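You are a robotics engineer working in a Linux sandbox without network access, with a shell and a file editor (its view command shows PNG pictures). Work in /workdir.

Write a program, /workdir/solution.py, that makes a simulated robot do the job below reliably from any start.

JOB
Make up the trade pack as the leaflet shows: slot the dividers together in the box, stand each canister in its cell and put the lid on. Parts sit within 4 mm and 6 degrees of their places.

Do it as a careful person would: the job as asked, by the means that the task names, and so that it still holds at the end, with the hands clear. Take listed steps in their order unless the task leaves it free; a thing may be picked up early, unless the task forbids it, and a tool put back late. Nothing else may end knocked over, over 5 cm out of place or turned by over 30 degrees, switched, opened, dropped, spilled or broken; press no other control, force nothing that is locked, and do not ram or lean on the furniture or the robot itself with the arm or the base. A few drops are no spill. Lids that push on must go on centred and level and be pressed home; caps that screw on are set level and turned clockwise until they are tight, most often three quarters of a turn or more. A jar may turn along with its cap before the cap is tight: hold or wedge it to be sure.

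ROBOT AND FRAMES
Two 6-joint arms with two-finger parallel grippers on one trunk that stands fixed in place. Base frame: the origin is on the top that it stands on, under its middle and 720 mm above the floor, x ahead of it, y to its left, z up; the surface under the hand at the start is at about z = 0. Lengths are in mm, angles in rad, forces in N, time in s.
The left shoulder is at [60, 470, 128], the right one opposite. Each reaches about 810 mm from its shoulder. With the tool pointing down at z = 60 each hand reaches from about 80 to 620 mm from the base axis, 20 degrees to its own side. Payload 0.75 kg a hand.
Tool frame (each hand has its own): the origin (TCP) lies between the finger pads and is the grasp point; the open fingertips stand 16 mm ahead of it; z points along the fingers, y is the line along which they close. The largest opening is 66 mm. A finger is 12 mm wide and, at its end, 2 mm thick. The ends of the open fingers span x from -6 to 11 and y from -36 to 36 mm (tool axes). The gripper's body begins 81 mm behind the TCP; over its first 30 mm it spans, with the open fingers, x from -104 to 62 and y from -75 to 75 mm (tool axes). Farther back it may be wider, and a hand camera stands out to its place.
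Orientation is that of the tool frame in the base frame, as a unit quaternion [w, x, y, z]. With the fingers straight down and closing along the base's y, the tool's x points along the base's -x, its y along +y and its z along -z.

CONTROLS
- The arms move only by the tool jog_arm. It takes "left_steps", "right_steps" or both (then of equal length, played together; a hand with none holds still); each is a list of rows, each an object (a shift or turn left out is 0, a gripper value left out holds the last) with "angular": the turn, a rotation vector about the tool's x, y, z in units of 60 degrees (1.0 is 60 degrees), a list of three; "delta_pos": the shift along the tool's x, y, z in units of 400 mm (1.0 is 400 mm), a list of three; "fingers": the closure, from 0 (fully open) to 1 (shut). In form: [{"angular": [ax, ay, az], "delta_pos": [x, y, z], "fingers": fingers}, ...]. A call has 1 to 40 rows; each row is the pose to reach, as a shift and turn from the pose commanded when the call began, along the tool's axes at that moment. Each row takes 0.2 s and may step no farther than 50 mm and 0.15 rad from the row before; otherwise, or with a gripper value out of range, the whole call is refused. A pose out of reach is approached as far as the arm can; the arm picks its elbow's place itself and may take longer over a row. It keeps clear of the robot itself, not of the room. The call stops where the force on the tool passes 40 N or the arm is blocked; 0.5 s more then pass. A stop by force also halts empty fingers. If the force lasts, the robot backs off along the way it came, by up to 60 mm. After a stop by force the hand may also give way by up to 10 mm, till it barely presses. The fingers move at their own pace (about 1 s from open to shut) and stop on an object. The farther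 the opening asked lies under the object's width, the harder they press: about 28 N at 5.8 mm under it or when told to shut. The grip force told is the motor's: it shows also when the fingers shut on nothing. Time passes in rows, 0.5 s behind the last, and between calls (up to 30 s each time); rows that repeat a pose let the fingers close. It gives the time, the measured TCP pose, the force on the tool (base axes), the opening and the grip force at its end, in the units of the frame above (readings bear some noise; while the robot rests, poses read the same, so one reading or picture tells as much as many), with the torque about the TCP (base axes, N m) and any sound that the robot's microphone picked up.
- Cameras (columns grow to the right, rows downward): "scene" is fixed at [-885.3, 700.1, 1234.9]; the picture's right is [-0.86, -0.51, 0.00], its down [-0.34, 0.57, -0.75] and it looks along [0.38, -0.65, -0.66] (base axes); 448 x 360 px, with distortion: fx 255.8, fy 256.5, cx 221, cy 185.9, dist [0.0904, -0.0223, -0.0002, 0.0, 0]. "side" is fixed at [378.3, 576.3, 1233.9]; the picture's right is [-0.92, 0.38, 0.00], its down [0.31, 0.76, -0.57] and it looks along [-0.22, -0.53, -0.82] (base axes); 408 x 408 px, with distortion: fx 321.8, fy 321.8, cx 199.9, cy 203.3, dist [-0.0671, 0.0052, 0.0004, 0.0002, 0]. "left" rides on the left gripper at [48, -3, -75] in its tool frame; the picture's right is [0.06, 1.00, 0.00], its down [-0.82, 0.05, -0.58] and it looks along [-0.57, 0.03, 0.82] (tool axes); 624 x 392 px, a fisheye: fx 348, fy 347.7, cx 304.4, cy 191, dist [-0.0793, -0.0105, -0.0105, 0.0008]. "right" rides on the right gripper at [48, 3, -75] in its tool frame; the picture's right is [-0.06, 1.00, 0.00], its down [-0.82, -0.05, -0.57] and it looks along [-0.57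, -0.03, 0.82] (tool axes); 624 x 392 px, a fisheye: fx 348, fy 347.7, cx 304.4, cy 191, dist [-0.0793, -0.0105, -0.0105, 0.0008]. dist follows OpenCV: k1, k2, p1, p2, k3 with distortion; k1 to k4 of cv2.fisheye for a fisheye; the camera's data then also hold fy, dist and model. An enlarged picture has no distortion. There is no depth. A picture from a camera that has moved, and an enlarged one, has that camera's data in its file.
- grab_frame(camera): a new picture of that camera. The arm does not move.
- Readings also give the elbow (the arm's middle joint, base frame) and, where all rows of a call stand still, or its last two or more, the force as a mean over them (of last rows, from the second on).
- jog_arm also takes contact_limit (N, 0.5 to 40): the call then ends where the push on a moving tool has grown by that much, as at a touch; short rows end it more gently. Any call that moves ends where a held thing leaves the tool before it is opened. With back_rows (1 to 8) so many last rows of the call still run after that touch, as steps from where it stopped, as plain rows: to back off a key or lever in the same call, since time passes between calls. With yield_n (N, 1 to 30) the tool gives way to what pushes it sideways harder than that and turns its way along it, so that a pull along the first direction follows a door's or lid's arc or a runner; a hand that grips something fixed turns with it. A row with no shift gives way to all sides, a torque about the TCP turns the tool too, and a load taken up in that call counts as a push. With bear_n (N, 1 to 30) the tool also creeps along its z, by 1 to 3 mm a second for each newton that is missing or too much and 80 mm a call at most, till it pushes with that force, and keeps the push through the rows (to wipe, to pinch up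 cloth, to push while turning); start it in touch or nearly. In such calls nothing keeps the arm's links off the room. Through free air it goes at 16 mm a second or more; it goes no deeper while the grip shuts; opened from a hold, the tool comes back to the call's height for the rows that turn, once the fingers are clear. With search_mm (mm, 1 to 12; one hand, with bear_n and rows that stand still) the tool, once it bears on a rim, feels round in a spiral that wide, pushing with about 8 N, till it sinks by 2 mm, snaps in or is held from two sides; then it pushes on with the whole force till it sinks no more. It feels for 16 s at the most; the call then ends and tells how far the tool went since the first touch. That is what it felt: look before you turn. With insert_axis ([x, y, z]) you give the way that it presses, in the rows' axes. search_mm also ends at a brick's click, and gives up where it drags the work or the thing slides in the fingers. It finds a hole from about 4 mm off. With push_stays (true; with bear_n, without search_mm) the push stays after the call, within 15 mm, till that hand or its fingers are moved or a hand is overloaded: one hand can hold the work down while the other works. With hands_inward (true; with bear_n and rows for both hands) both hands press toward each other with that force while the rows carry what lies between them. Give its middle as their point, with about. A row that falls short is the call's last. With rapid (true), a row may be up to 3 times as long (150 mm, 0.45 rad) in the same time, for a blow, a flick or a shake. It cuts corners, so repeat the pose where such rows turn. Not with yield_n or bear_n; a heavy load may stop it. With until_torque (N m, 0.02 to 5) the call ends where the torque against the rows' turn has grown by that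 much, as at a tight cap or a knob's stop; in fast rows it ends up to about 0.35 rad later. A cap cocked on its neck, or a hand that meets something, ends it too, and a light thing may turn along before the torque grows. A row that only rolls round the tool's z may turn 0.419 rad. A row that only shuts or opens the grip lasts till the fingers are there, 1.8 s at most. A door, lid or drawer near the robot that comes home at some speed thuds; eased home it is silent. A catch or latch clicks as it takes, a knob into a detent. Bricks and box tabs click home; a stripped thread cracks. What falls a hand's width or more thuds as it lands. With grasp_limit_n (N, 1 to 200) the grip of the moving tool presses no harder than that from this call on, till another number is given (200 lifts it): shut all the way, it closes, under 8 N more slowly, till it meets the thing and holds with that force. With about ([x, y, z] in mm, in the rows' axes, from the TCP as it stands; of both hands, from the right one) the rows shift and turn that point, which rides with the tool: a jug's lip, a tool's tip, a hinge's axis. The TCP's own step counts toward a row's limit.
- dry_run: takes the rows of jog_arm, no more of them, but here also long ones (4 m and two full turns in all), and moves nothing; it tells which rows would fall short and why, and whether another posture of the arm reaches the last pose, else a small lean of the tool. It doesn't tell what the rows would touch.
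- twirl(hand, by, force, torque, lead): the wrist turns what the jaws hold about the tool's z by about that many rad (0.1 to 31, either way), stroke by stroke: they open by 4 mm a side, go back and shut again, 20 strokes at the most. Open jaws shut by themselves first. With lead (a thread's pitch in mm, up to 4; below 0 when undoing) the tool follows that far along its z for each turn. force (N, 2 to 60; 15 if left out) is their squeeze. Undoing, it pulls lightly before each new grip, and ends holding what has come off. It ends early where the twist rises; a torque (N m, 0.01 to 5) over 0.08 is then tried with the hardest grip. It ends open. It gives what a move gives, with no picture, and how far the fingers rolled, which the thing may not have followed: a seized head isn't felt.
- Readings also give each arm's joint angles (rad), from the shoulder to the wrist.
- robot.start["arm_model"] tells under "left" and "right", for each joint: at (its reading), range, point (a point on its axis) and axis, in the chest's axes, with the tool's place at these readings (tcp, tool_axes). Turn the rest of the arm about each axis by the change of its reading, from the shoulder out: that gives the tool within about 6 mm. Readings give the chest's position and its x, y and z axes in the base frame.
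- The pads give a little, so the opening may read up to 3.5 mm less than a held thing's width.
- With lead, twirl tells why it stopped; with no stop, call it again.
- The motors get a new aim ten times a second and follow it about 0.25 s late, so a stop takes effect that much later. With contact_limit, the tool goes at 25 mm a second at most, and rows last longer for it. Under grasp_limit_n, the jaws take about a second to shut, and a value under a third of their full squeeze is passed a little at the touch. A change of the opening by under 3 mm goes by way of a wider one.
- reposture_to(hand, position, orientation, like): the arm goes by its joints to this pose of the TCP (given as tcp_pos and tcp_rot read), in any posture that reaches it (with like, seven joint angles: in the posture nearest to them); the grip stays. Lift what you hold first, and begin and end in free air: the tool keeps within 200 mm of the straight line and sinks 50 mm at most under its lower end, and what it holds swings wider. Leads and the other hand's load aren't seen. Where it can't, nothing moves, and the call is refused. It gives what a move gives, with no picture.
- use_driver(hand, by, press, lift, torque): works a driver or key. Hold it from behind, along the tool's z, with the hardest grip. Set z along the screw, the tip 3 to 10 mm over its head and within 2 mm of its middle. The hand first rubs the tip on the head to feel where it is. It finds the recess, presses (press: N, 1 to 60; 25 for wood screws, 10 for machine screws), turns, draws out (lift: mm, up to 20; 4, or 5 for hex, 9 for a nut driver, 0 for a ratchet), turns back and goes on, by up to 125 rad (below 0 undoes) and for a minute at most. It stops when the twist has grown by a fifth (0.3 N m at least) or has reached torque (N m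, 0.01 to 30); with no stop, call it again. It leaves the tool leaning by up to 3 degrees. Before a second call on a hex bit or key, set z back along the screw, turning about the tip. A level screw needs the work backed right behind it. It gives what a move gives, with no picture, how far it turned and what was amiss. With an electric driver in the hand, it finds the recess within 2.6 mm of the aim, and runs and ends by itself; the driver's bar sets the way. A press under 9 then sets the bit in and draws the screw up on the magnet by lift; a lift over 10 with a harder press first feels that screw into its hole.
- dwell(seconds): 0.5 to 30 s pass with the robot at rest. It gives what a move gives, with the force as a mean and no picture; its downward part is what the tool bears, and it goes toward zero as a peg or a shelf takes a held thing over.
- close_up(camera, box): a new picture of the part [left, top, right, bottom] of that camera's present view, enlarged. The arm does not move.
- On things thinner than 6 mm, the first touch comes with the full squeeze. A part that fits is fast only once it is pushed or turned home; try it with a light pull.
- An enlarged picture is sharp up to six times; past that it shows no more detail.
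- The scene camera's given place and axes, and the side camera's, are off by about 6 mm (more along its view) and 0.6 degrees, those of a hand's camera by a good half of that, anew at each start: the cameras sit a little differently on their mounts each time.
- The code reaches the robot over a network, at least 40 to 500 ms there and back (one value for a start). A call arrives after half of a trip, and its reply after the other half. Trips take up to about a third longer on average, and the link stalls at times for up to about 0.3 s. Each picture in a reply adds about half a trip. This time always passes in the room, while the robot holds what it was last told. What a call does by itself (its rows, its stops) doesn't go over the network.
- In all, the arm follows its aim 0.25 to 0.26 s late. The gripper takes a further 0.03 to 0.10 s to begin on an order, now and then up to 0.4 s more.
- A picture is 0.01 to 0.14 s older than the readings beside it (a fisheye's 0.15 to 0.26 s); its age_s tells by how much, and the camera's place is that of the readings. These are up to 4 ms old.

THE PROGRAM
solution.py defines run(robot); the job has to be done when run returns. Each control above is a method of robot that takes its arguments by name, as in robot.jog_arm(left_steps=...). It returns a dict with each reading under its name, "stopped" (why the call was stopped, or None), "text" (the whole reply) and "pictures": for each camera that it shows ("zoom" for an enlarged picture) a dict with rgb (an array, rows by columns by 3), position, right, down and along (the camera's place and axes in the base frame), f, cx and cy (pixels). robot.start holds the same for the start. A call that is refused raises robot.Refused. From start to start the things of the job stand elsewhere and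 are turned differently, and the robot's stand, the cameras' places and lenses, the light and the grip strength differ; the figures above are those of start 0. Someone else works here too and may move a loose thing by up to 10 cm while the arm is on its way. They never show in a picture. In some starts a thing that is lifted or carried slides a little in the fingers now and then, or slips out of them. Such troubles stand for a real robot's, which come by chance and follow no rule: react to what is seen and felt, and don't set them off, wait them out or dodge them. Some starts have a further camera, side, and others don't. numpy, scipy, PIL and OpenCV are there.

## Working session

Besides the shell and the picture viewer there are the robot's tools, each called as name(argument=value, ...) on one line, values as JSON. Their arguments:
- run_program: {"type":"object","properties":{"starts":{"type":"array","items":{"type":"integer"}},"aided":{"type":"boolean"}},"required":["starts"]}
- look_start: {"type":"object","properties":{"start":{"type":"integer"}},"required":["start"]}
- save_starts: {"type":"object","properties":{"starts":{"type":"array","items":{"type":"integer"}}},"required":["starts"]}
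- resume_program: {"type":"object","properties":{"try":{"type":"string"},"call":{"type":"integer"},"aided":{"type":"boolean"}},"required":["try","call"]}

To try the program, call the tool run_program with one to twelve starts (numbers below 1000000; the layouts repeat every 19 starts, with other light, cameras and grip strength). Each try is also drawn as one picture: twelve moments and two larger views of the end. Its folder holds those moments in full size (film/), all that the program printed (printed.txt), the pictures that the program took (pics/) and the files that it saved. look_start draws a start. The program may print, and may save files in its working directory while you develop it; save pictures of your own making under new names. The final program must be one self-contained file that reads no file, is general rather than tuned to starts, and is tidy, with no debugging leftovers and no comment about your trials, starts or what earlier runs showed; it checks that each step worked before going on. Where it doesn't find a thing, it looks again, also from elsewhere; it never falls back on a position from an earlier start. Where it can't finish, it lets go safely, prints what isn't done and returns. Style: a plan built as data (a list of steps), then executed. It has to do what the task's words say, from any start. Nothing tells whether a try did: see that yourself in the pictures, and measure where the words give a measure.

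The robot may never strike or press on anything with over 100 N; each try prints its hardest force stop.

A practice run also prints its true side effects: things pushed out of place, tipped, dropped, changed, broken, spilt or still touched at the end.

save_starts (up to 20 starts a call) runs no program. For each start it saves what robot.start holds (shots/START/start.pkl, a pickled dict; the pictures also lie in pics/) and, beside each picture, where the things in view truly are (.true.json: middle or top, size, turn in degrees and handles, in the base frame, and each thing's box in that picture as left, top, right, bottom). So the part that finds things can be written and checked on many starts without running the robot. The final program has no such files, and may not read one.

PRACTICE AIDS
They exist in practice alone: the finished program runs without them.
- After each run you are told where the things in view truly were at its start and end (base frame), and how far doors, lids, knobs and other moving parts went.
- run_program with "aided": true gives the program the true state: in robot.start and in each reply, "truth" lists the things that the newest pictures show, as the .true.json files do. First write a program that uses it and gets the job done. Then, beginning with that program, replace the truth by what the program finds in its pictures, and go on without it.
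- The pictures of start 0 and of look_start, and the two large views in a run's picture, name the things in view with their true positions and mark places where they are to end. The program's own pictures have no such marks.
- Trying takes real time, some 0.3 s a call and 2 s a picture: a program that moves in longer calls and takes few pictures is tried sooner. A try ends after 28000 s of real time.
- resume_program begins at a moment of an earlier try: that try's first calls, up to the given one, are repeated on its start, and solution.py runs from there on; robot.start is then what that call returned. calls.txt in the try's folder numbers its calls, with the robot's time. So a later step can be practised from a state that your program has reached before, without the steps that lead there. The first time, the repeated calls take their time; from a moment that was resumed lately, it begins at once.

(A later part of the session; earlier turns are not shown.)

```bash
cd /workdir && cat src/40_arm.py src/45_survey.py
```

```text
# ---------------------------------------------------------------- the robot

JOINTS = [0, 1, 3, 4, 5, 6]
OPEN = 66.0
PAD = np.array([3.0, 0.0, 8.0])
SHOULDER_SAG = 3.5e-5
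REST_LAG = np.array([0, 8.5, 3.5, 0, 0, 0]) / 1000
FRICTION_LAG = np.array([1.8, 12.8, 7.8, 2.0, 3.6, 2.4]) / 1000


class Trouble(Exception):
    """Something kept a step from going as planned."""


def make_finger(side):
    """A finger in the tool's frame, as it stands when shut."""
    mirror = np.array([1, side, 1])
    blade = [(-0.9, -0.2, 16), (7.5, -0.2, 16), (8.6, 1.2, 16), (-0.9, 1.5, 16), (18.45, 20.4, -30),
             (-22, 23, -30), (-22.05, 5.6, -42), (20, 5.6, -42), (-26, 26, -42), (20, 26, -42)]
    knuckle = grid((-26, 27), (9, 29), (-32, -48))
    root = grid((-24, 22), (7, 30), (-48, -81))
    lines = [((6.7, -0.22, 16), (-0.1, -0.27, 16)), ((9.9, 1.3, 13.2), (16.2, 15.3, -18.5)),
             ((-1.5, -0.1, 14.3), (-19.9, 5.0, -36.2))]
    solids = [Solid(np.array(corners) * mirror) for corners in (blade, knuckle, root)]
    return Body("finger", "black", solids, np.array(lines) * mirror, blur=1.2)


def make_palm():
    return Body("palm", "black", [block((-28, 26), (-75, 75), (-97, -81)), block((-40, 14), (-30, 30), (-134, -97)),
                                  block((-104, -38), (-25, 25), (-138, -92)), block((26, 62), (-12, 12), (-102, -72))], blur=3.0)


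def make_link(length):
    return Body("link", "black", [drum(38, -25, length + 25, 8)], blur=3.0)


def make_mast():
    pole = Solid(np.r_[circle(24, 100, 8), circle(24, 600, 8) + (-170, 0, 0)])
    return Body("mast", "black", [drum(50, 0, 110), pole], blur=3.0)


class Kinematics:
    """A six-joint arm whose last three axes meet in the wrist."""

    def __init__(self, start, side):
        model = start["arm_model"][side]
        chest = pose(start["chest position"], Rotation.from_matrix(np.transpose(start["chest axes"])).as_matrix())
        self.at = np.array(model["at"])[JOINTS]
        self.points = apply(chest, np.array(model["point"])[JOINTS])
        self.axes = unit(np.array(model["axis"])[JOINTS] @ chest[:3, :3].T)
        self.tool = chest @ pose(model["tcp"], Rotation.from_matrix(np.transpose(model["tool_axes"])).as_matrix())
        straight = np.r_[self.at[:3], 0, 0, 0]
        moves = self.moves(straight)
        self.points = np.array([apply(T, p) for T, p in zip(moves, self.points)])
        self.axes = np.array([T[:3, :3] @ a for T, a in zip(moves, self.axes)])
        self.tool, self.at = moves[-1] @ self.tool, straight
        self.shoulder, elbow, wrist = self.points[[1, 2, 4]]
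        self.lengths = norm(elbow - self.shoulder), norm(wrist - elbow)
        self.wrist_in_tool = apply(inv(self.tool), wrist)
        self.rest = self.triangle(wrist)
        self.wrist_axes = np.array([self.axes[3], self.axes[4], np.cross(self.axes[3], self.axes[4])]).T
        self.low, self.high = (np.array(model["range"])[JOINTS] + (0.13, -0.13)).T
        self.low[2:5], self.high[3] = (0.45, -1.7, 0.3), 1.7

    def moves(self, q):
        T, moves = np.eye(4), []
        for point, axis, angle in zip(self.points, self.axes, q - self.at):
            R = turn(axis * angle)
            T = T @ pose(point - R @ point, R)
            moves.append(T)
        return moves

    def forward(self, q):
        return self.moves(q)[-1] @ self.tool

    def bones(self, q):
        moves = self.moves(q)
        return apply(moves[2], self.points[2]), apply(moves[4], self.points[4]), moves[-1] @ self.tool

    def triangle(self, wrist):
        (x, y, z), (a, b) = wrist - self.shoulder, self.lengths
        c = np.sqrt(x * x + y * y + z * z)
        rise = np.arctan2(z, np.hypot(x, y)) + np.arccos(np.clip((a * a + c * c - b * b) / (2 * a * c), -1, 1))
        bend = np.arccos(np.clip((c * c - a * a - b * b) / (2 * a * b), -1, 1))
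        return np.array([np.arctan2(y, x) * np.sign(self.axes[0, 2]), -rise, bend])

    def inverse(self, T):
        q = self.at + np.r_[self.triangle(apply(T, self.wrist_in_tool)) - self.rest, 0, 0, 0]
        M = self.wrist_axes.T @ self.moves(q)[2][:3, :3].T @ T[:3, :3] @ self.tool[:3, :3].T @ self.wrist_axes
        q[3:] = np.arctan2(M[1, 0], -M[2, 0]), np.arccos(np.clip(M[0, 0], -1, 1)), np.arctan2(M[0, 1], M[0, 2])
        return q


class Arm:
    """One arm. Joint angles are true ones: the readings plus offsets that are learnt from the pictures."""

    def __init__(self, robot, side):
        self.robot, self.side = robot, side
        self.sign = 1 if side == "left" else -1
        self.kinematics = Kinematics(robot.start, side)
        self.offsets, self.trim, self.drag, self.lag = np.zeros(6), np.zeros(6), np.zeros(6), REST_LAG
        self.tool = Frame()
        self.fingers, self.palm = [make_finger(s) for s in (1, -1)], make_palm()
        self.links = [make_link(length) for length in (*self.kinematics.lengths, 45)]
        self.foot = Body("foot", "black", [drum(110, 0, 22), drum(62, 0, 160)], blur=3.0)
        self.foot.local = flat(*self.kinematics.shoulder[:2])
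        for body in (*self.fingers, self.palm):
            body.parent = self.tool
        self.finger_skin, self.palm_skin = skin(self.fingers[0].solids, 6), self.palm.skin
        self.held, self.grip, self.gains = None, OPEN, np.ones(3)
        self.read(robot.start)
        self.command = self.kinematics.forward(self.angles - self.lag)
        self.lens = robot.start["pictures"][side]
        self.mount = inv(self.reading) @ pose(self.lens["position"], axes_of(self.lens))
        self.camera = Frame(self.mount, self.tool)

    @property
    def bodies(self):
        return [*self.fingers, self.palm, *self.links, self.foot]

    @property
    def q(self):
        return self.angles + self.offsets + self.trim

    def read(self, reply):
        w, x, y, z = reply[f"{self.side}_tcp_rot"]
        self.reading = pose(reply[f"{self.side}_tcp_pos"], Rotation.from_quat([x, y, z, w]).as_matrix())
        axes = self.kinematics.forward(np.array(reply[f"{self.side}_joint angles"])[JOINTS])[:3, :3]
        self.angles = self.kinematics.inverse(pose(self.reading[:3, 3], axes))
        self.opening = reply[f"{self.side}_grip_width"]
        self.force = np.array(reply[f"{self.side}_ft_force"])
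        self.set_model(self.q, self.opening)

    def set_model(self, q, opening):
        elbow, wrist, self.tool.local = self.kinematics.bones(q)
        joints = [self.kinematics.shoulder, elbow, wrist, self.tool.local[:3, 3]]
        for link, a, b in zip(self.links, joints, joints[1:]):
            link.local = pose(a, Rotation.align_vectors([b - a], [(0, 0, 1)])[0].as_matrix())
        for finger, side in zip(self.fingers, (1, -1)):
            finger.local = pose((0, side * opening / 2, 0))

    def solve(self, T, stretch=0.0):
        """The joint angles for a pose of the tool, or None.

        With stretch (0 to 1) the joints may come nearer to their limits, and the tool may tip to reach farther.
        """
        low, high = self.kinematics.low + self.offsets, self.kinematics.high + self.offsets
        axis = unit(np.cross(T[:3, 3] - self.kinematics.shoulder, (0, 0, 1)))
        for tip in np.arange(0, 20 * stretch + 0.1, 1.0) * DEG:
            q = self.kinematics.inverse(pose(T[:3, 3], turn(axis * tip) @ T[:3, :3]))
            if q[2] >= low[2]:
                break
        return q if np.minimum(q - low, high - q).min() >= -0.08 * stretch else None

    def points(self, q, opening, load=()):
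        """Points on the fingers, the palm and a load, then along the links, with their radii."""
        elbow, wrist, T = self.kinematics.bones(q)
        finger = self.finger_skin + (0, opening / 2, 0)
        hand = apply(T, np.concatenate([finger, finger * (1, -1, 1), self.palm_skin, np.reshape(load, (-1, 3))]))
        links = np.r_[np.linspace(elbow, wrist, 9), np.linspace(wrist, apply(T, (0, 0, -150)), 3)]
        return np.r_[hand, links], np.r_[np.zeros(len(hand)), np.full(len(links), 40.0)]

    def jog(self, poses, **options):
        """Commands poses in turn; tells whether all of them were carried out."""
        for first in range(0, len(poses), 40):
            twists = [to_twist(inv(self.command) @ T) for T in poses[first:first + 40]]
            rows = [{"delta_pos": (t[:3] / 400).tolist(), "angular": (t[3:] / (60 * DEG)).tolist(),
                     "fingers": float(1 - self.grip / OPEN)} for t in twists]
            reply = self.robot.jog_arm(**{f"{self.side}_steps": rows}, **options)
            self.read(reply)
            if reply["stopped"] or "out of reach" in reply["text"]:
                self.command = self.reading
                return False
            self.command = self.command @ from_twist(twists[-1])
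        return True

    def follow(self, path, step=35.0, **options):
        """Goes through a list of joint angles, allowing for how the joints sag, and drag behind their command."""
        def outreach(q):
            return norm(self.kinematics.bones(q)[1][:2] - self.kinematics.shoulder[:2])

        aims, before = [self.kinematics.inverse(self.command)], self.q
        for q in path:
            self.drag = np.clip(self.drag + (q - before) / (0.001 + 0.15 * FRICTION_LAG), -1, 1)
            allowance = FRICTION_LAG * self.drag - self.offsets - self.trim
            if len(aims) == 1:
                aims.append(before + allowance - self.lag)
            self.lag = self.lag + SHOULDER_SAG * (outreach(q) - outreach(before)) * np.eye(6)[1]
            aims.append(q + allowance - self.lag)
            before = q
        fine = np.concatenate([np.linspace(a, b, 2 + int(abs(b - a).max() / 0.05))[1:] for a, b in zip(aims, aims[1:])])
        fine = np.r_[aims[:1], fine]
        poses = [self.kinematics.forward(q) for q in fine]
        twists = np.array([to_twist(inv(a) @ b) for a, b in zip(poses, poses[1:])])
        rows = np.r_[0, np.cumsum(np.maximum(norm(twists[:, :3], axis=1) / step, norm(twists[:, 3:], axis=1) / 0.135) + 1e-9)]
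        pace = np.r_[0.4, 0.8, np.ones(int(np.ceil(rows[-1] - 2.2))), 0.7, 0.3] if rows[-1] > 1.5 else np.ones(int(rows[-1]) + 1)
        marks = np.cumsum(pace) / pace.sum() * rows[-1]
        poses = [self.kinematics.forward(q) for q in np.transpose([np.interp(marks, rows, joint) for joint in fine.T])]
        done = self.jog(poses + poses[-1:] * 2, **options)
        if done:
            self.lag = np.clip(self.lag + 0.4 * np.clip(self.q - path[-1], -0.015, 0.015), -0.05, 0.05)
        record('move', self.side, aims[0], aims[-1], self.angles, path[-1] - self.q, self.force)  #dev
        return done

    def line(self, start, goal):
        """Joint angles along a straight line of the tool, or None if part of it is out of reach."""
        count = 1 + int(norm(goal[:3, 3] - start[:3, 3]) / 20)
        path = [self.solve(between(start, goal, (k + 1) / count), 1.0) for k in range(count)]
        return None if any(q is None for q in path) else path

    def move(self, goal, step=20.0, **options):
        path = self.line(self.tool.pose, goal)
        if path is None:
            raise Trouble("it is out of reach")
        return self.follow(path, step, **options)

        self.grip = opening
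        self.jog([self.command])

    def adopt(self):
        """Takes over the pose that a fit has given to the tool."""
        self.trim = self.kinematics.inverse(self.tool.pose) - self.angles - self.offsets


# ---------------------------------------------------------------- making sense of several views

OFFSET_SPREAD = np.array([0.5, 0.5, 0.7, 2.5, 2.5, 3.0]) * DEG
TABLE_SPOTS = grid(np.arange(-140, 800, 14), np.arange(-620, 620, 14))


class Ground:
    """A map of where bare table has been seen."""

    STEP, CORNER, SHAPE = 5, np.array([-300, -800]), (280, 320)

    def __init__(self, views):
        cells = grid(*map(np.arange, self.SHAPE), [0]).reshape(*self.SHAPE, 3) * self.STEP + (*self.CORNER, 0)
        self.bare = np.zeros(self.SHAPE, np.float32)
        for view in views:
            pixels = view.project(cells)
            shown = view.inside(pixels) & np.isinf(view.cover[view.cell_of(pixels)])
            bare = cv2.morphologyEx(View.sample(view.colours["table"], pixels) * shown, cv2.MORPH_OPEN, np.ones((3, 3)))
            self.bare = np.maximum(self.bare, bare)

    def at(self, points):
        cells = np.clip(np.round((points[..., :2] - self.CORNER) / self.STEP).astype(int), 0, np.array(self.SHAPE) - 1)
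        return self.bare[cells[..., 0], cells[..., 1]]

    def far_edge(self):
        rows = np.nonzero(self.bare.sum(1) * self.STEP > 300)[0]
        return self.CORNER[0] + self.STEP * rows.max(initial=0)

    def notch(self, length, width):
        """The pose of the rectangle, facing the robot, that hides the table and has table in front and on both sides."""
        across, deep = np.linspace(-length / 2 + 8, length / 2 - 8, 15), np.linspace(-width / 2 + 8, width / 2 - 30, 6)
        strips = [grid(across, -width / 2 - np.array([8, 25]), [0])]
        strips += [grid(side * (length / 2 + np.array([8, 25])), deep, [0]) for side in (1, -1)]
        places = grid(np.arange(300, 900, 20), np.arange(-440, 441, 20), np.arange(-126, -53, 6) * DEG)
        for _ in range(2):
            poses = flats(places)
            score = sum(self.at(apply_each(poses, s)).mean(1) for s in strips)
            best = places[np.argmax(score - 5 * self.at(apply_each(poses, grid(across, deep, [0]))).mean(1))]
            places = best + grid(*[np.arange(-5, 6)] * 3) * (4, 4, DEG)
        return flats(best[None])[0]


class Sighting:
    """Where a hand's camera saw a body, and how surely."""

    def __init__(self, view, body, scene, give):
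        before = body.local
        fit = Fit([view], body.family, scene, {body: give}, span=14)
        self.view, self.body, self.pose = view, body, body.pose
        self.seen = inv(view.pose) @ body.pose
        self.support, _, self.count = fit.support()
        self.root = np.linalg.cholesky(inv(4 * inv(fit.information) + np.diag(slack(1.0, 0.2) ** 2))).T
        body.local = before

    def error(self, camera, T):
        return self.root @ to_twist(inv(camera @ self.seen) @ self.body.twin(T, self.pose))


def calibrate(arms, views, sightings):
    """Finds the joints' offsets and the bodies' places that make the sightings agree."""
    bodies = list(dict.fromkeys(s.body for s in sightings))

    def errors(x):
        for arm, offsets in zip(arms, x[:12].reshape(2, 6)):
            arm.offsets = offsets
        for view in views:
            view.local = view.arm.kinematics.forward(view.joints + view.arm.offsets) @ view.arm.camera.local
        for body, T in zip(bodies, flats(x[12:].reshape(-1, 3))):
            body.local = T
        misses = [s.error(s.view.pose, s.body.pose) for s in sightings]
        return np.concatenate([x[:12] / np.tile(OFFSET_SPREAD, 2), *(m * np.sqrt(np.log1p(m @ m / scale) * scale / (m @ m)) for m in misses)])

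    x = np.concatenate([*(arm.offsets for arm in arms), *((*b.pose[:2, 3], yaw_of(b.pose)) for b in bodies)])
    for scale in (400, 10):
        x = least_squares(errors, x, x_scale=np.r_[np.full(12, 0.003), np.tile((1, 1, 0.01), len(bodies))], max_nfev=12).x
    errors(x)


def open_spots(spots, scene):
    """Those of the spots on the table on which nothing stands."""
    points = np.c_[spots, np.full(len(spots), 2.0)]
    return spots[np.min([b.distance(points) for b in scene], 0) > 8]


def find(body, views, scene, spots=TABLE_SPOTS, stance=np.eye(4)):
    """Sets a body where the views show it on the table; tells whether they do."""
    scene = [b for b in scene if b not in body.family]
    before, search = body.local, Search(views, body, scene)
    for body.local in search.candidates(open_spots(spots, scene), 4, stance):
        fit = Fit(views, body.family, scene + body.family, {body: slack(15, 6, 3, 1)}, span=14)
        support, worst, count = fit.support()
        note("find", body.name, body.centre, support, worst, count, search.agreement(body.pose))  #dev
        if support > 0.5 and worst > 0.3 and count > 15 and search.agreement(body.pose) > 0.5:
            place = body.local @ inv(stance)
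            body.local = flat(*place[:2, 3], 0, yaw_of(place)) @ stance
            return True
    body.local = before
    return False


def landmarks(bodies, views, scene):
    """Sightings of some bodies that have no double, found view by view, as the views do not agree yet."""
    sightings, spots = [], open_spots(TABLE_SPOTS, scene)
    for body in bodies:
        seen = []
        for view in views:
            search = Search([view], body, scene)
            for body.local in search.candidates(spots, 2):
                sighting = Sighting(view, body, scene + body.family, slack(20, 5))
                if sighting.support > 0.72 and sighting.count > 20 and search.agreement(sighting.pose) > 0.7:
                    seen.append(sighting)
                    break
        groups = [[s for s in seen if norm(s.pose[:3, 3] - other.pose[:3, 3]) < 90] for other in seen]
        if groups:
            group = max(groups, key=lambda g: sum((s.support - 0.7) * np.sqrt(s.count) for s in g))
            body.local = max(group, key=lambda s: s.count).pose
            sightings += group
    return sightings
```

```bash
cd /workdir && cat src/50_bench.py
```

```text
# ---------------------------------------------------------------- looking and moving about

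# Poses of the left hand (x, y, z, heading, lean); the right hand's mirror them.
PARK = (250, 420, 290, -20, 0)
SURVEY = [(170, 400, 300, 0, 5), (230, 130, 260, 80, 0), (170, 220, 300, -10, 5),
          (200, 80, 250, -30, 5), (200, 300, 280, -80, 0), (260, 250, 280, -165, 0)]
CRUISE = 122.0
MARGIN = 14.0
TOOL_SLACK = slack(2.5, 0.5)
STANDING_SLACK = slack(8, 4, 0.2, 0.1)
RIDING_SLACK = slack(1.0, 0.7, 0.5, 1.5)
HELD_SLACK = np.array([3, 0.6, 3, 1.0 * DEG, 3 * DEG, 1.0 * DEG])
SHOVES = [flat(x, y, 0, yaw * DEG) for x, y, yaw in ((14, 0, 0), (-14, 0, 0), (0, 14, 0), (0, -14, 0), (0, 0, 9), (0, 0, -9))]
SLIDES = [pose(PAD + (x, 0, z), turn((0, pitch * DEG, 0))) @ pose(-PAD) for x, z, pitch in (
    (0, 8, 0), (0, -8, 0), (8, 0, 0), (-8, 0, 0), (0, 3, 8), (0, 3, -8), (0, 16, 0), (0, 5, 17), (0, 5, -17))]


def posture(arm, x, y, z, heading, lean):
    return arm.kinematics.inverse(pose((x, arm.sign * y, z), pointing(arm.sign * heading * DEG, lean * DEG)))


class Bench:
    """The robot, and what it knows of the things on its table."""

    def __init__(self, robot):
        self.robot = robot
        self.arms = [Arm(robot, side) for side in ("left", "right")]
        self.mast, self.leaflet = make_mast(), make_leaflet()
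        self.box, self.lid, self.rack = make_box(), make_lid(), make_rack()
        self.canisters = [Canister(colour) for colour in ("red", "blue", "yellow") for _ in range(2)]
        self.parts = [*self.rack.riders, *self.canisters, self.lid]
        self.fixtures, self.missing = [self.mast], [self.box, self.lid, self.rack, *self.canisters]

    @property
    def things(self):
        return [b for b in (self.box, self.rack, *self.parts) if b.carrier not in self.missing]

    @property
    def scene(self):
        return self.fixtures + self.things

    def other(self, arm):
        return self.arms[arm is self.arms[0]]

    # Looking

    def photograph(self, arm):
        return self.robot.grab_frame(camera=arm.side)["pictures"][arm.side]

    def look(self, arm, points=None):
        """A view from the hand's camera, enlarged to some points if any are given."""
        if points is None:
            picture, swivel = self.photograph(arm), np.eye(3)
        else:
            finder = View(arm.lens, None, arm.camera)
            low = (finder.size - finder.size.min()) // 2
            pixels = np.clip(finder.project(points), low, finder.size - low)
            side = int(np.clip(np.ptp(pixels, axis=0).max() + 30, 120, finder.size.min()))
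            corner = np.clip((pixels.min(0) + pixels.max(0) - side) // 2, low, finder.size - low - side).astype(int)
            picture = self.robot.close_up(camera=arm.side, box=np.r_[corner, corner + side].tolist())["pictures"]["zoom"]
            swivel = arm.mount[:3, :3].T @ arm.reading[:3, :3].T @ axes_of(picture)
        in_the_way = [b for a in self.arms for b in a.bodies if b is not arm.palm]
        view = View(picture, pose(rotation=swivel), arm.camera, arm.gains, in_the_way)
        view.arm, view.joints = arm, arm.angles
        view.call = call_number()  #dev
        return view

    def tune_camera(self, arm):
        """Finds how the camera sits on the hand, from where it shows the fingers, and its colour cast."""
        pictures = [arm.lens, self.photograph(arm)]
        gains = [g for g in map(white_balance, (p["rgb"] for p in pictures)) if g is not None]
        arm.gains = np.mean(gains, 0) if gains else arm.gains
        views = [View(p, None, arm.camera, arm.gains) for p in pictures]
        fit = Fit(views, arm.fingers, arm.fingers, {arm.camera: slack(5, 0.2)}, span=50)
        note("mount", to_twist(inv(arm.mount) @ arm.camera.local)[:3], *fit.support(), arm.gains)  #dev

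    def survey(self):
        """Looks the table over with both hands; finds the things, and the joints' offsets from how the views agree."""
        views = []
        for arm in self.arms:
            arm.follow([posture(arm, *PARK)])
            self.tune_camera(arm)
        for arm in self.arms:
            for stop in SURVEY:
                arm.follow([posture(arm, *stop)])
                views.append(self.look(arm))
                views[-1].attach(None)
            arm.follow([posture(arm, *PARK)])
        self.make_sense_of(views)

    def make_sense_of(self, views):
        self.leaflet.local = Ground(views).notch(*LEAFLET[:2])
        self.fixtures = [self.mast, self.leaflet]
        sightings = landmarks([self.box, self.lid, self.rack], views, self.fixtures)
        calibrate(self.arms, views, sightings)
        self.leaflet.local = Ground(views).notch(*LEAFLET[:2])
        for body in list(self.missing):
            nearby = TABLE_SPOTS[norm(TABLE_SPOTS - body.pose[:2, 3], axis=1) < 20]
            sighted = any(s.body is body for s in sightings)
            if sighted and find(body, views, self.scene, nearby) or find(body, views, self.scene):
                self.missing.remove(body)
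        sightings = [Sighting(v, b, self.scene, slack(10, 3)) for v in views for b in self.things if b.parent is None]
        calibrate(self.arms, views, [s for s in sightings if s.support > 0.72 and s.count > 12])
        ground = Ground(views)
        self.leaflet.local = ground.notch(*LEAFLET[:2])
        self.fixtures.append(make_wall(ground.far_edge() - 5))
        for arm in self.arms:
            arm.set_model(arm.q, arm.opening)
            note("offsets", arm.offsets / DEG)  #dev
        note("leaflet", self.leaflet.centre, ground.far_edge(), [b.name for b in self.missing])  #dev

    def locate(self, views, bodies, give=None):
        """Fits some bodies, their riders and the hands to fresh views; tells whether the views bear the bodies out.

        Where a body fits poorly, the fit is begun anew from where it may have slid or been shoved to.
        """
        snapshot(self, views, bodies, give)  #dev
        loose = {view.arm.tool: TOOL_SLACK for view in views}
        for body in bodies:
            loose.update({rider: RIDING_SLACK for rider in body.carrier.riders})
            loose[body.carrier] = HELD_SLACK if body.carrier.parent else STANDING_SLACK
        loose.update(give or {})
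        extras = [f for f in loose if isinstance(f, Body) and f not in bodies]

        def attempt(frame, local):
            before, frame.local = frame.local, local
            fit = Fit(views, bodies, self.scene, loose, 32, extras)
            marks = np.array([np.mean(fit.support(b)[:2]) for b in bodies])
            fit.undo()
            frame.local = before
            return fit, marks

        best, marks = attempt(bodies[0], bodies[0].local)
        first = marks  #dev
        doubtful, bar = bodies[marks.argmin()].carrier, marks.sum() + 0.1
        for local in [T @ doubtful.local for T in SLIDES] if doubtful.parent else [doubtful.local @ T for T in SHOVES]:
            if marks.min() > 0.7:
                break
            fit, new_marks = attempt(doubtful, local)
            if new_marks.sum() > bar:
                best, marks, bar = fit, new_marks, new_marks.sum()
        old = {f: f.local for f in loose}
        best.redo()
        ratings = [(*best.support(b), Search(views, b, self.scene).agreement(b.pose)) for b in bodies]
        note("locate", *[f"{b.name} {s:.2f}/{w:.2f}/{n}/{a:.2f} {to_twist(inv(old[b]) @ b.local)[:3].round(1)}" for b, (s, w, n, a) in zip(bodies, ratings)], "tools", *[to_twist(inv(old[v.arm.tool]) @ v.arm.tool.local)[:3].round(1) for v in views], "" if first is marks else f"RETRIED {first}")  #dev
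        overlay(best, views)  #dev
        self.ratings = ratings, first  #dev
        if any(support + 0.25 * agreement < 0.58 or count < 10 for support, _, count, agreement in ratings):
            for frame, local in old.items():
                frame.local = local
            return False
        for view in views:
            view.arm.adopt()
        return True

    def review(self, view):
        """Notices things that are no longer where they were, and finds them again if the view shows them."""
        for body in self.things:
            if body.parent is None:
                (score,), (total,) = Search([view], body, self.scene).rate(body.pose[None])
                if total * norm(body.centre - view.pose[:3, 3]) ** 2 > 900 and score < 0.2 * total:
                    note("gone", body.name, body.centre, score / total)  #dev
                    self.missing.append(body)
        for body in list(self.missing):
            if find(body, [view], self.scene):
                self.missing.remove(body)

    def seek(self):
        """Looks for the missing things, first where they last were, then all over the table."""
        stops = [np.array([x, y, 40.0]) for x in (250, 450, 50) for y in (-150, 150, -400, 400)]
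        for body in list(self.missing):
            last = np.r_[body.centre[:2], 40.0]
            nearest = sorted(stops, key=lambda stop: norm(stop - last))
            for target, bearing in [(last, None), (last, 0.0), (last, np.pi / 2)] + [(stop, None) for stop in nearest]:
                if body not in self.missing:
                    break
                for arm in sorted(self.arms, key=lambda a: norm(a.kinematics.shoulder - target)):
                    if not arm.held and self.vantage(arm, target, bearing, 390):
                        self.review(self.look(arm))
                        break

    def vantage(self, arm, target, bearing=None, wanted=250):
        """Brings an empty hand to where its camera has a clear view of a point, best from along a given line."""
        options = []
        for heading, lean, distance in grid(np.arange(-180, 180, 15) * DEG, np.array([0, 15, 25]) * DEG, (250, 310, 390, 480)):
            R = pointing(heading, lean)
            eye = target - distance * R @ arm.camera.local[:3, 2]
            q = arm.solve(pose(eye - R @ arm.camera.local[:3, 3], R))
            if q is not None and eye[2] > CRUISE + 70:
                off = 0 if bearing is None else abs(wrap(heading - bearing, np.pi))
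                cost = (off / 0.6) ** 2 + abs(lean - 0.26) + abs(distance - wanted) / 150 + 0.15 * abs(q - arm.q).max()
                options.append((cost, q, eye))
        marks = target + grid((-30, 30), (-30, 30), (-20, 20))
        blockers = self.fixtures + self.other(arm).bodies[2:]
        for _, q, eye in sorted(options, key=lambda option: option[0]):
            hidden = np.min([b.depth(eye, unit(marks - eye)) for b in blockers], 0) < norm(marks - eye, axis=1)
            if hidden.mean() < 0.2 and self.gap(arm, q, OPEN) > MARGIN:
                if abs(q - arm.q).max() < 0.06 or self.travel(arm, q, OPEN):
                    return True
        return False

    # Moving

    def gap(self, arm, q, opening, load=(), without=(), alone=False):
        """How much room the arm and its load have at these joint angles."""
        points, radii = arm.points(q, opening, load)
        low, high = points.min(0) - 90, points.max(0) + 90
        bodies = [(b, 0) for b in self.things if b not in without and arm.tool not in b.chain()]
        bodies += [(b, 10) for b in self.fixtures] + [(b, 22) for b in self.other(arm).bodies if not alone]
        near = [(b, spare) for b, spare in bodies if norm(b.centre - np.clip(b.centre, low, high)) < b.reach]
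        above_table = (points[:, 2] - radii)[2 * len(arm.finger_skin):][:len(arm.palm_skin)].min()
        return min([50.0, above_table] + [(b.distance(points) - radii).min() - spare for b, spare in near])

    def passable(self, arm, a, b, room):
        """Whether the way between two sets of joint angles is no tighter than its ends, or the margin."""
        count = 2 + int((abs(b - a) * (550, 550, 400, 200, 200, 110)).max() / 15)
        needed = min(MARGIN, room(a) - 2, room(b) - 2)
        return all(room(q) >= needed for q in np.linspace(a, b, count + 1)[1:-1])

    def ways_up(self, arm, q, room, load):
        """Joint angles, in order of preference, to which the arm can rise from q so as to clear all that stands."""
        T = arm.kinematics.forward(q)
        rise = max(0.0, CRUISE - arm.points(q, OPEN, load)[0][:, 2].min())
        inward = unit((arm.kinematics.shoulder - T[:3, 3]) * (1, 1, 0))
        for back, more in ((0, 0), (30, 0), (60, 0), (0, 60), (110, 10), (60, 70), (170, 50), (250, 70)):
            for veer in np.array([0, 40, -40, 80, -80] if back else [0]) * DEG:
                high = arm.solve(pose(back * turn((0, 0, veer)) @ inward + (0, 0, rise + more)) @ T, 0.5)
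                if high is not None and room(high) > 8 and self.passable(arm, q, high, room):
                    yield high
                    break

    def travel(self, arm, goal, opening=None):
        """Takes the arm up, across and down to these joint angles; tells whether there was a way."""
        load = apply(arm.held.local, arm.held.skin) if arm.held else ()
        room = functools.partial(self.gap, arm, opening=max(arm.opening, opening or 0), load=load)
        ends = list(self.ways_up(arm, goal, room, load))
        for first in self.ways_up(arm, arm.q, room, load):
            for last in ends:
                if self.passable(arm, first, last, room):
                    arm.grip = arm.grip if opening is None else opening
                    arm.trim = np.zeros(6) if abs(goal - arm.q).max() > 0.5 else arm.trim
                    if not arm.follow([first, last, goal], 25.0 if arm.held else 35.0):
                        raise Trouble("the arm was stopped on its way")
                    return True
        return False

    def park(self, arm):
        return self.travel(arm, posture(arm, *PARK), OPEN)

    def approach(self, arm, poses, opening=None):
        """Travels to the first of some poses, with the other arm out of the way of them all."""
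        stops = [arm.solve(T, 1.0) for T in poses]
        if any(q is None for q in stops):
            raise Trouble("it is out of reach")
        crowded = min(self.gap(arm, q, OPEN, without=self.things) - self.gap(arm, q, OPEN, without=self.things, alone=True)
                      for q in stops) < 0
        if crowded or not self.travel(arm, stops[0], opening):
            if not (self.park(self.other(arm)) and self.travel(arm, stops[0], opening)):
                raise Trouble("there is no clear way")
```

```bash
cd /workdir && cat src/60_packer.py src/70_plan.py; cat build.py wrap.py ed.py
```

```text
# ---------------------------------------------------------------- handling the things

Grip = namedtuple("Grip", "points width opening lift")
Handling = namedtuple("Handling", "arm grasp start goal")

GRIPS = {
    "box": Grip([(0, 45, 45), (0, -45, 45)], WALL, 24, 15),
    "long divider": Grip([(0, 0, 54)], CARD, 24, 28),
    "short divider": Grip([(-22, 0, 54), (22, 0, 54)], CARD, 24, 28),
    "lid": Grip([(0, 0, 71)], HANDLE[1], 30, 15),
    **{f"{colour} canister": Grip([(0, 0, 86)], 2 * RADIUS, 60, 15) for colour in ("red", "blue", "yellow")},
}
EASY = [(0, 0.0), (10, 0.0), (20, 0.0)]
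ANY = EASY + [(30, 0.0), (0, 0.6), (15, 0.6), (30, 0.6), (40, 0.3), (50, 0.3), (60, 0.3), (0, 1.0), (25, 1.0)]
HOVER = 50.0
SPARE_SPOTS = grid(np.arange(120, 481, 30), np.arange(-420, 421, 30))


def backed(T, distance):
    """The tool's pose, drawn back along its fingers."""
    return T @ pose((0, 0, -distance))


class Packer(Bench):
    """Picks things up, sets them down and fits them into the box."""

    # Choosing

    def best_of(self, arm, part, grasp, places, opening, rise, least, stretch):
        """The one of a part's poses at which the arm handles it with most ease, or None."""
        options = []
        for place in places:
            T = place @ grasp
            stops = [arm.solve(T, stretch / 3), arm.solve(backed(T, HOVER), stretch), arm.solve(raised(T, rise), stretch)]
            if all(q is not None for q in stops):
                room = min(self.gap(arm, q, opening, without=[part], alone=True) for q in stops)
                if room >= least:
                    strain = abs(stops[0][3]) + 0.3 * stops[0][5] ** 2
                    options.append((strain - min(room, 15) / 4, place, stops))
        for _, place, (_, hovering, lifted) in sorted(options, key=lambda option: option[0]):
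            if self.can_rise(arm, hovering, ()) and self.can_rise(arm, lifted, apply(inv(grasp), part.skin), part):
                return place
        return None

    def can_rise(self, arm, q, load, *without):
        room = functools.partial(self.gap, arm, opening=OPEN, load=load, without=without, alone=True)
        return any(True for _ in self.ways_up(arm, q, room, load))

    def holds(self, part, efforts=ANY):
        """The ways to take hold of a part where it is, the easiest first.

        Efforts are pairs of how far the fingers lean (degrees) and how far the arm may stretch.
        """
        grip = GRIPS[part.name]
        arms = sorted(self.arms, key=lambda a: norm(a.kinematics.shoulder - part.centre))
        for (lean, stretch), point, arm in itertools.product(efforts, grip.points, arms):
            R = pointing(0, lean * DEG)
            grasp = pose(point - R @ PAD, R)
            start = self.best_of(arm, part, grasp, part.twins(part.pose), grip.opening, grip.lift, 4.0, stretch)
            if start is not None:
                yield Handling(arm, grasp, start, None)

    def handling(self, part, holds, goals, rise, stretch=0.0):
        """The first of the holds that also serves at one of the goals, or None."""
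        for hold in holds:
            goal = self.best_of(hold.arm, part, hold.grasp, goals, GRIPS[part.name].width, rise, -1.0, stretch)
            if goal is not None:
                return hold._replace(goal=goal)
        return None

    def free_places(self, body, spots, yaws, room, without=()):
        """Poses on the table at which a body would have some room all round."""
        poses = flats(np.array([(*spot, yaw) for spot in spots for yaw in yaws]))
        for other in self.scene + [arm.foot for arm in self.arms]:
            if other not in (*body.family, *without):
                poses = poses[body.gaps(poses, other) > room]
        return poses

    def overreach(self, T):
        """How far a pose lies beyond the easy reach of each hand."""
        return np.array([max(0.0, norm((T[:3, 3] - arm.kinematics.shoulder)[:2]) - 505) for arm in self.arms])

    # Single motions

    def pick_up(self, part, how):
        arm, grip = how.arm, GRIPS[part.name]
        note("== pick", part.name, arm.side, part.centre, "lean", 180 - tilt_of(how.grasp) / DEG, yaw_of(how.start) / DEG, yaw_of(how.goal) / DEG)  #dev
        part.local = part.local @ inv(part.pose) @ how.start
        self.approach(arm, [backed(part.pose @ how.grasp, d) for d in (HOVER, 0)], OPEN)
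        for distance in (28, 0, None):
            view = self.look(arm)
            if not self.locate([view], [part]):
                self.missing.append(part.carrier)
                self.review(view)
                raise Trouble("it is not where it was")
            if distance == 28:
                self.review(view)
            off = (inv(part.pose @ how.grasp) @ arm.tool.pose)[:3, 3]
            arm.grip = grip.opening
            if norm(off / (2, 1, 3)) > 1 and not arm.move(backed(part.pose @ how.grasp, distance or 0), 8):
                raise Trouble("the fingers met something")
        note("grasp error", to_twist(inv(part.pose @ how.grasp) @ arm.tool.pose) / (1, 1, 1, DEG, DEG, DEG))  #dev
        arm.set_grip(0.0)
        note("gripped", arm.opening)  #dev
        if not max(0.8, grip.width - 4.5) < arm.opening < grip.width + 2.5:
            raise Trouble("the fingers did not close on it")
        lifted = raised(part.pose, grip.lift)
        part.attach(arm.tool)
        part.local = pose((0, -apply(part.local @ how.grasp, PAD)[1], 0)) @ part.local
        arm.held = part
        if not self.carry(arm, lifted):
            raise Trouble("it did not come up")

    def carry(self, arm, goal, step=10.0, **options):
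        """Moves the held part straight to a pose."""
        return arm.move(goal @ inv(arm.held.local), step, **options)

    def let_go(self, arm, carrier=None):
        part, arm.held = arm.held, None
        part.attach(carrier)
        arm.set_grip(GRIPS[part.name].width + 7)
        arm.move(backed(arm.tool.pose, HOVER), 12)

    def set_down(self, arm, place):
        part = arm.held
        self.approach(arm, [raised(place, h) @ inv(part.local) for h in (20, 0)])
        self.carry(arm, raised(place, -2), 6)
        self.let_go(arm)
        part.local = flat(*part.pose[:2, 3], 0, yaw_of(part.pose))
        arm.set_grip(OPEN)
        if not self.locate([self.look(arm)], [part]):
            self.missing.append(part)
            raise Trouble("it does not stand where it was set down")

    def measure(self, arm, part, seat, give=None):
        """The part's pose in the frame of its seat in the box, as both hands' cameras show it."""
        points = np.concatenate([apply(b.pose, b.corners) for b in (self.box, part)])
        if not self.locate([self.look(self.other(arm), points), self.look(arm)], [self.box, part], give):
            raise Trouble("it, or the box, does not show where it should")
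        miss = inv(self.box.pose @ seat) @ part.pose
        note("  miss", to_twist(miss) / (1, 1, 1, DEG, DEG, DEG), "F", arm.force, "w", arm.opening)  #dev
        record("measure", part.name, part.pose, self.box.pose, seat, arm.side)  #dev
        return to_twist(miss)

    def lower(self, arm, seat, stages):
        """Lowers the held part onto its seat, lining it up at each stage; tells whether it got all the way down."""
        part = arm.held
        miss = self.measure(arm, part, seat)
        for height, play in stages:
            for attempt in range(4):
                off = norm(miss[:2]) + abs(miss[5]) * part.reach * (part.period > 1) / 2
                if abs(miss[2] - height) < 7 and off < play + 0.15 * attempt and norm(miss[3:5]) < 2 * DEG:
                    break
                self.carry(arm, raised(self.box.pose @ seat, height), 8, contact_limit=25)
                miss = self.measure(arm, part, seat)
                if miss[2] > height + 8:
                    return False
        for press in (3, 6):
            self.carry(arm, raised(self.box.pose @ seat, -press), 8, contact_limit=25)
            if self.measure(arm, part, seat)[2] < 1.5:
                return True
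        return False

    def insert(self, arm, seat, stages):
        part = arm.held
        self.approach(arm, [raised(self.box.pose @ seat, h) @ inv(part.local) for h in (stages[0][0], 0)])
        bearing = yaw_of(part.pose) + (np.pi / 4 if part is self.lid else np.pi / 2)
        if not self.vantage(self.other(arm), apply(self.box.pose, (*seat[:2, 3] / 2, 70)), bearing):
            raise Trouble("the other hand gets no view of the box")
        for _ in range(3):
            if self.lower(arm, seat, stages):
                break
            note("JAM")  #dev
            self.carry(arm, raised(self.box.pose @ seat, stages[0][0]))
        else:
            raise Trouble("it does not go in")
        self.let_go(arm, self.box)
        miss = self.measure(arm, part, seat, {part: slack(2, 2)})
        if norm(apply(from_twist(miss), part.middle) - part.middle) > 3.5 or norm(miss[3:5]) > 5 * DEG:
            raise Trouble("it does not sit in its place")
        part.home = seat

    # Steps

    def shift(self, part, serves):
        """Moves a part to the nearest free place on the table that serves; tells whether there was one."""
        before, holds = part.local, list(itertools.islice(self.holds(part), 3))
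        places = self.free_places(part, SPARE_SPOTS, np.arange(0, part.period, 30 * DEG), 32)
        costs = [norm((T - before)[:3, 3]) + 5 * self.overreach(T).min() for T in places]
        for place in places[np.argsort(costs)[:300]]:
            how = self.handling(part, holds, part.twins(place), 20)
            part.local = place
            good, part.local = how and serves(), before
            if good:
                self.pick_up(part, how)
                self.set_down(how.arm, how.goal)
                return True
        return False

    def bring_box(self):
        """Moves the empty box, and first what stands in the way, if it is too far from either hand."""
        box, now = self.box, self.box.pose
        loose = [b for b in self.things if b in (*self.canisters, self.lid)]
        spots = grid(np.arange(170, 321, 20), np.arange(-80, 81, 20))
        places = self.free_places(box, spots, yaw_of(now) + np.arange(-80, 81, 20) * DEG, 20, loose)
        in_the_way = np.transpose([box.gaps(places, b) < 18 for b in loose])
        costs = [self.overreach(T).sum() + 40 + 45 * count + 0.1 * norm((T - now)[:3, 3]) + 8 * abs(yaw_of(inv(now) @ T))
                 for T, count in zip(places, in_the_way.sum(1))]
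        for k in np.argsort(costs):
            if costs[k] >= self.overreach(now).sum():
                return
            blockers = list(itertools.compress(loose, in_the_way[k]))
            note("box to", places[k][:2, 3], yaw_of(places[k]) / DEG, costs[k], self.overreach(now), len(blockers))  #dev
            if all(self.shift(b, lambda b=b: box.gaps(places[[k]], b)[0] > 32) for b in blockers):
                how = self.handling(box, self.holds(box), box.twins(places[k]), 20)
                if how:
                    self.pick_up(box, how)
                    self.set_down(how.arm, how.goal)
                    return

    def fit_part(self, name, place, stages):
        seat = flat(*place[:3], place[3] * DEG)
        seats = [seat @ flat(yaw=yaw) for yaw in np.arange(0, 360, 90 if "canister" in name else 180) * DEG]
        parts = [p for p in self.things if p.name == name and p.home is None]
        parts.sort(key=lambda p: norm(p.centre - self.box.centre))

        def way_in(part, efforts=EASY):
            return self.handling(part, self.holds(part, efforts), [self.box.pose @ s for s in seats], stages[0][0], efforts[-1][1] / 2)

        for efforts, shift in ((EASY, False), (EASY, True), (ANY, False)):
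            for part in parts:
                if shift and not (part.parent is None and self.shift(part, functools.partial(way_in, part))):
                    continue
                how = way_in(part, efforts)
                if how:
                    seat = inv(self.box.pose) @ how.goal
                    self.pick_up(part, how)
                    self.insert(how.arm, seat, stages)
                    return
        raise Trouble("no hand can take it to its place")

    def stand_clear(self):
        for arm in self.arms + self.arms[:1]:
            self.park(arm)


# ---------------------------------------------------------------- the plan

Step = namedtuple("Step", "words action details")

CELL = 22.4


def build_plan():
    """The leaflet's steps. Places are x, y, z and yaw in the box's frame; stages are heights to stop and look at."""
    plan = [Step("box within reach of both hands", Packer.bring_box, ()),
            Step("long divider in the box", Packer.fit_part, ("long divider", (0, 0, FLOOR, 0), ((76, 3), (61, 1), (40, 3))))]
    for side, word in ((1, "first"), (-1, "second")):
        plan.append(Step(f"{word} short divider slotted in", Packer.fit_part,
                         ("short divider", (side * CELL, 0, FLOOR, 90), ((80, 2.5), (61, 1), (40, 3), (18, 4)))))
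    for colour, column in (("yellow", 0), ("red", 2), ("blue", -2)):
        for side, word in ((1, "first"), (-1, "second")):
            plan.append(Step(f"{word} {colour} canister in its cell", Packer.fit_part,
                             (f"{colour} canister", (side * column * CELL, side * CELL, FLOOR, 45), ((108, 3), (75, 1.3), (50, 4)))))
    plan.append(Step("lid on", Packer.fit_part, ("lid", (0, 0, 42.7, 0), ((70, 2.5), (24, 1)))))
    plan.append(Step("hands clear", Packer.stand_clear, ()))
    return plan


def run(robot):
    packer = Packer(robot)
    packer.survey()
    for step in build_plan():
        for _ in range(3):
            try:
                packer.seek()
                step.action(packer, *step.details)
                break
            except Trouble as trouble:
                print(f"{step.words}: {trouble}.")
                note("TROUBLE", trouble)  #dev
                if any(arm.held for arm in packer.arms):
                    robot.dwell(seconds=2)
                    for arm in packer.arms: packer.look(arm)
                    return
        else:
            return
import glob,sys
src=''.join(open(f).read() for f in sorted(glob.glob('/workdir/src/[0-8]*.py')))
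if sys.argv[1:]!=['final']:
    for a in sys.argv[1:]: src+='\n\n'+open(a).read()
    src+='\n\n'+open('/workdir/wrap.py').read()
else: src=''.join(l for l in src.splitlines(True) if not l.rstrip().endswith('#dev'))
open('/workdir/solution.py','w').write(src);compile(src,'s','exec');print(len(src.split('\n')),'lines')
import pickle, time, traceback
_run = run
class _Rec:
    def __init__(s, robot): s._r = robot; s.start = robot.start; s.Refused = robot.Refused; s.log = [('start', {}, robot.start)]
    def __getattr__(s, name):
        def call(**kw):
            r = getattr(s._r, name)(**kw); s.log.append((name, kw, r))
            if r.get('stopped') or 'out of reach' in r['text'] or 'sound' in r['text'] or 'heard' in r['text']:
                note('!!', [l for l in r['text'].split('\n') if not l.startswith(('left_', 'right_', 'chest', 'clock', 'left joints', 'right joints'))])
            return r
        return call
_NOTES = []
def note(*a):
    _NOTES.append('[%d] ' % (len(_REC.log) - 1) + ' '.join(str(np.round(x, 2)) if isinstance(x, (float, np.ndarray)) else str(x) for x in a))
_DATA = []
def record(*a): _DATA.append((len(_REC.log) - 1,) + a)
_SHOTS = [0]
def overlay(fit, views):
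    for v in views:
        im = cv2.resize(v.rgb[..., ::-1].clip(0, 255).astype(np.uint8), None, fx=1.5, fy=1.5)
        for o in fit.outlines:
            if o.view is v:
                now, pts, _ = o.offsets(); pl, w = o.match(now, 1.)
                for p, ww, bd in zip(v.project(pts), w, o.border): cv2.circle(im, tuple(np.round(((p + .5) * 1.5 - .5) * 16).astype(int)), 18, ((0, 255, 0) if bd else (255, 255, 0)) if ww > .12 else (255, 0, 255), -1, cv2.LINE_AA, 4)
        cv2.imwrite('o%03d_%s.jpg' % (len(_REC.log) - 1, v.arm.side[0]), im)
def run(robot):
    global _REC
    np.set_printoptions(precision=2, suppress=True, linewidth=200)
    _REC = _Rec(robot); t = time.time(); c = time.process_time()
    try: _run(_REC)
    finally:
        print('real %.0f s cpu %.0f s' % (time.time() - t, time.process_time() - c))
        for _, _, r in _REC.log:
            for p in r.get('pictures', {}).values():
                if isinstance(p['rgb'], np.ndarray): p['rgb'] = cv2.imencode('.webp', p['rgb'][..., ::-1], [cv2.IMWRITE_WEBP_QUALITY, 101])[1].tobytes()
        pickle.dump(_REC.log, open('log.pkl', 'wb')); pickle.dump(_DATA, open('data.pkl', 'wb')); open('notes.txt', 'w').write('\n'.join(_NOTES) + '\n')
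def all_frames(P): return [P.box, P.rack, *P.parts, P.leaflet] + [f for a in P.arms for f in (a.tool, a.camera)]
def snapshot(P, views, bodies, give):
    F = all_frames(P)
    record('snap', dict(frames=[(f.local, F.index(f.parent) if f.parent else None, f.home) for f in F], missing=[F.index(b) for b in P.missing],
        arms=[{k: getattr(a, k) for k in ('angles', 'offsets', 'trim', 'opening', 'gains', 'reading')} | {'held': a.held and F.index(a.held)} for a in P.arms],
        wall=P.fixtures[2].solids[0].corners[:, 0].min(), views=[(v.arm.side, v.call, v.local) for v in views], bodies=[F.index(b) for b in bodies], give={F.index(k): v for k, v in (give or {}).items()}))
def call_number(): return len(_REC.log) - 1
def sub(f,a,b):
    s=open(f).read();assert s.count(a)==1,(f,a,s.count(a));open(f,'w').write(s.replace(a,b))
def between(f,a,b,new):
    s=open(f).read();i=s.index(a);j=s.index(b,i) if b else len(s);open(f,'w').write(s[:i]+new+s[j:])
G,SH,V,A,SU,B,P,PL=['/workdir/src/'+n+'.py' for n in '10_geometry 20_shapes 30_vision 40_arm 45_survey 50_bench 60_packer 70_plan'.split()]
```

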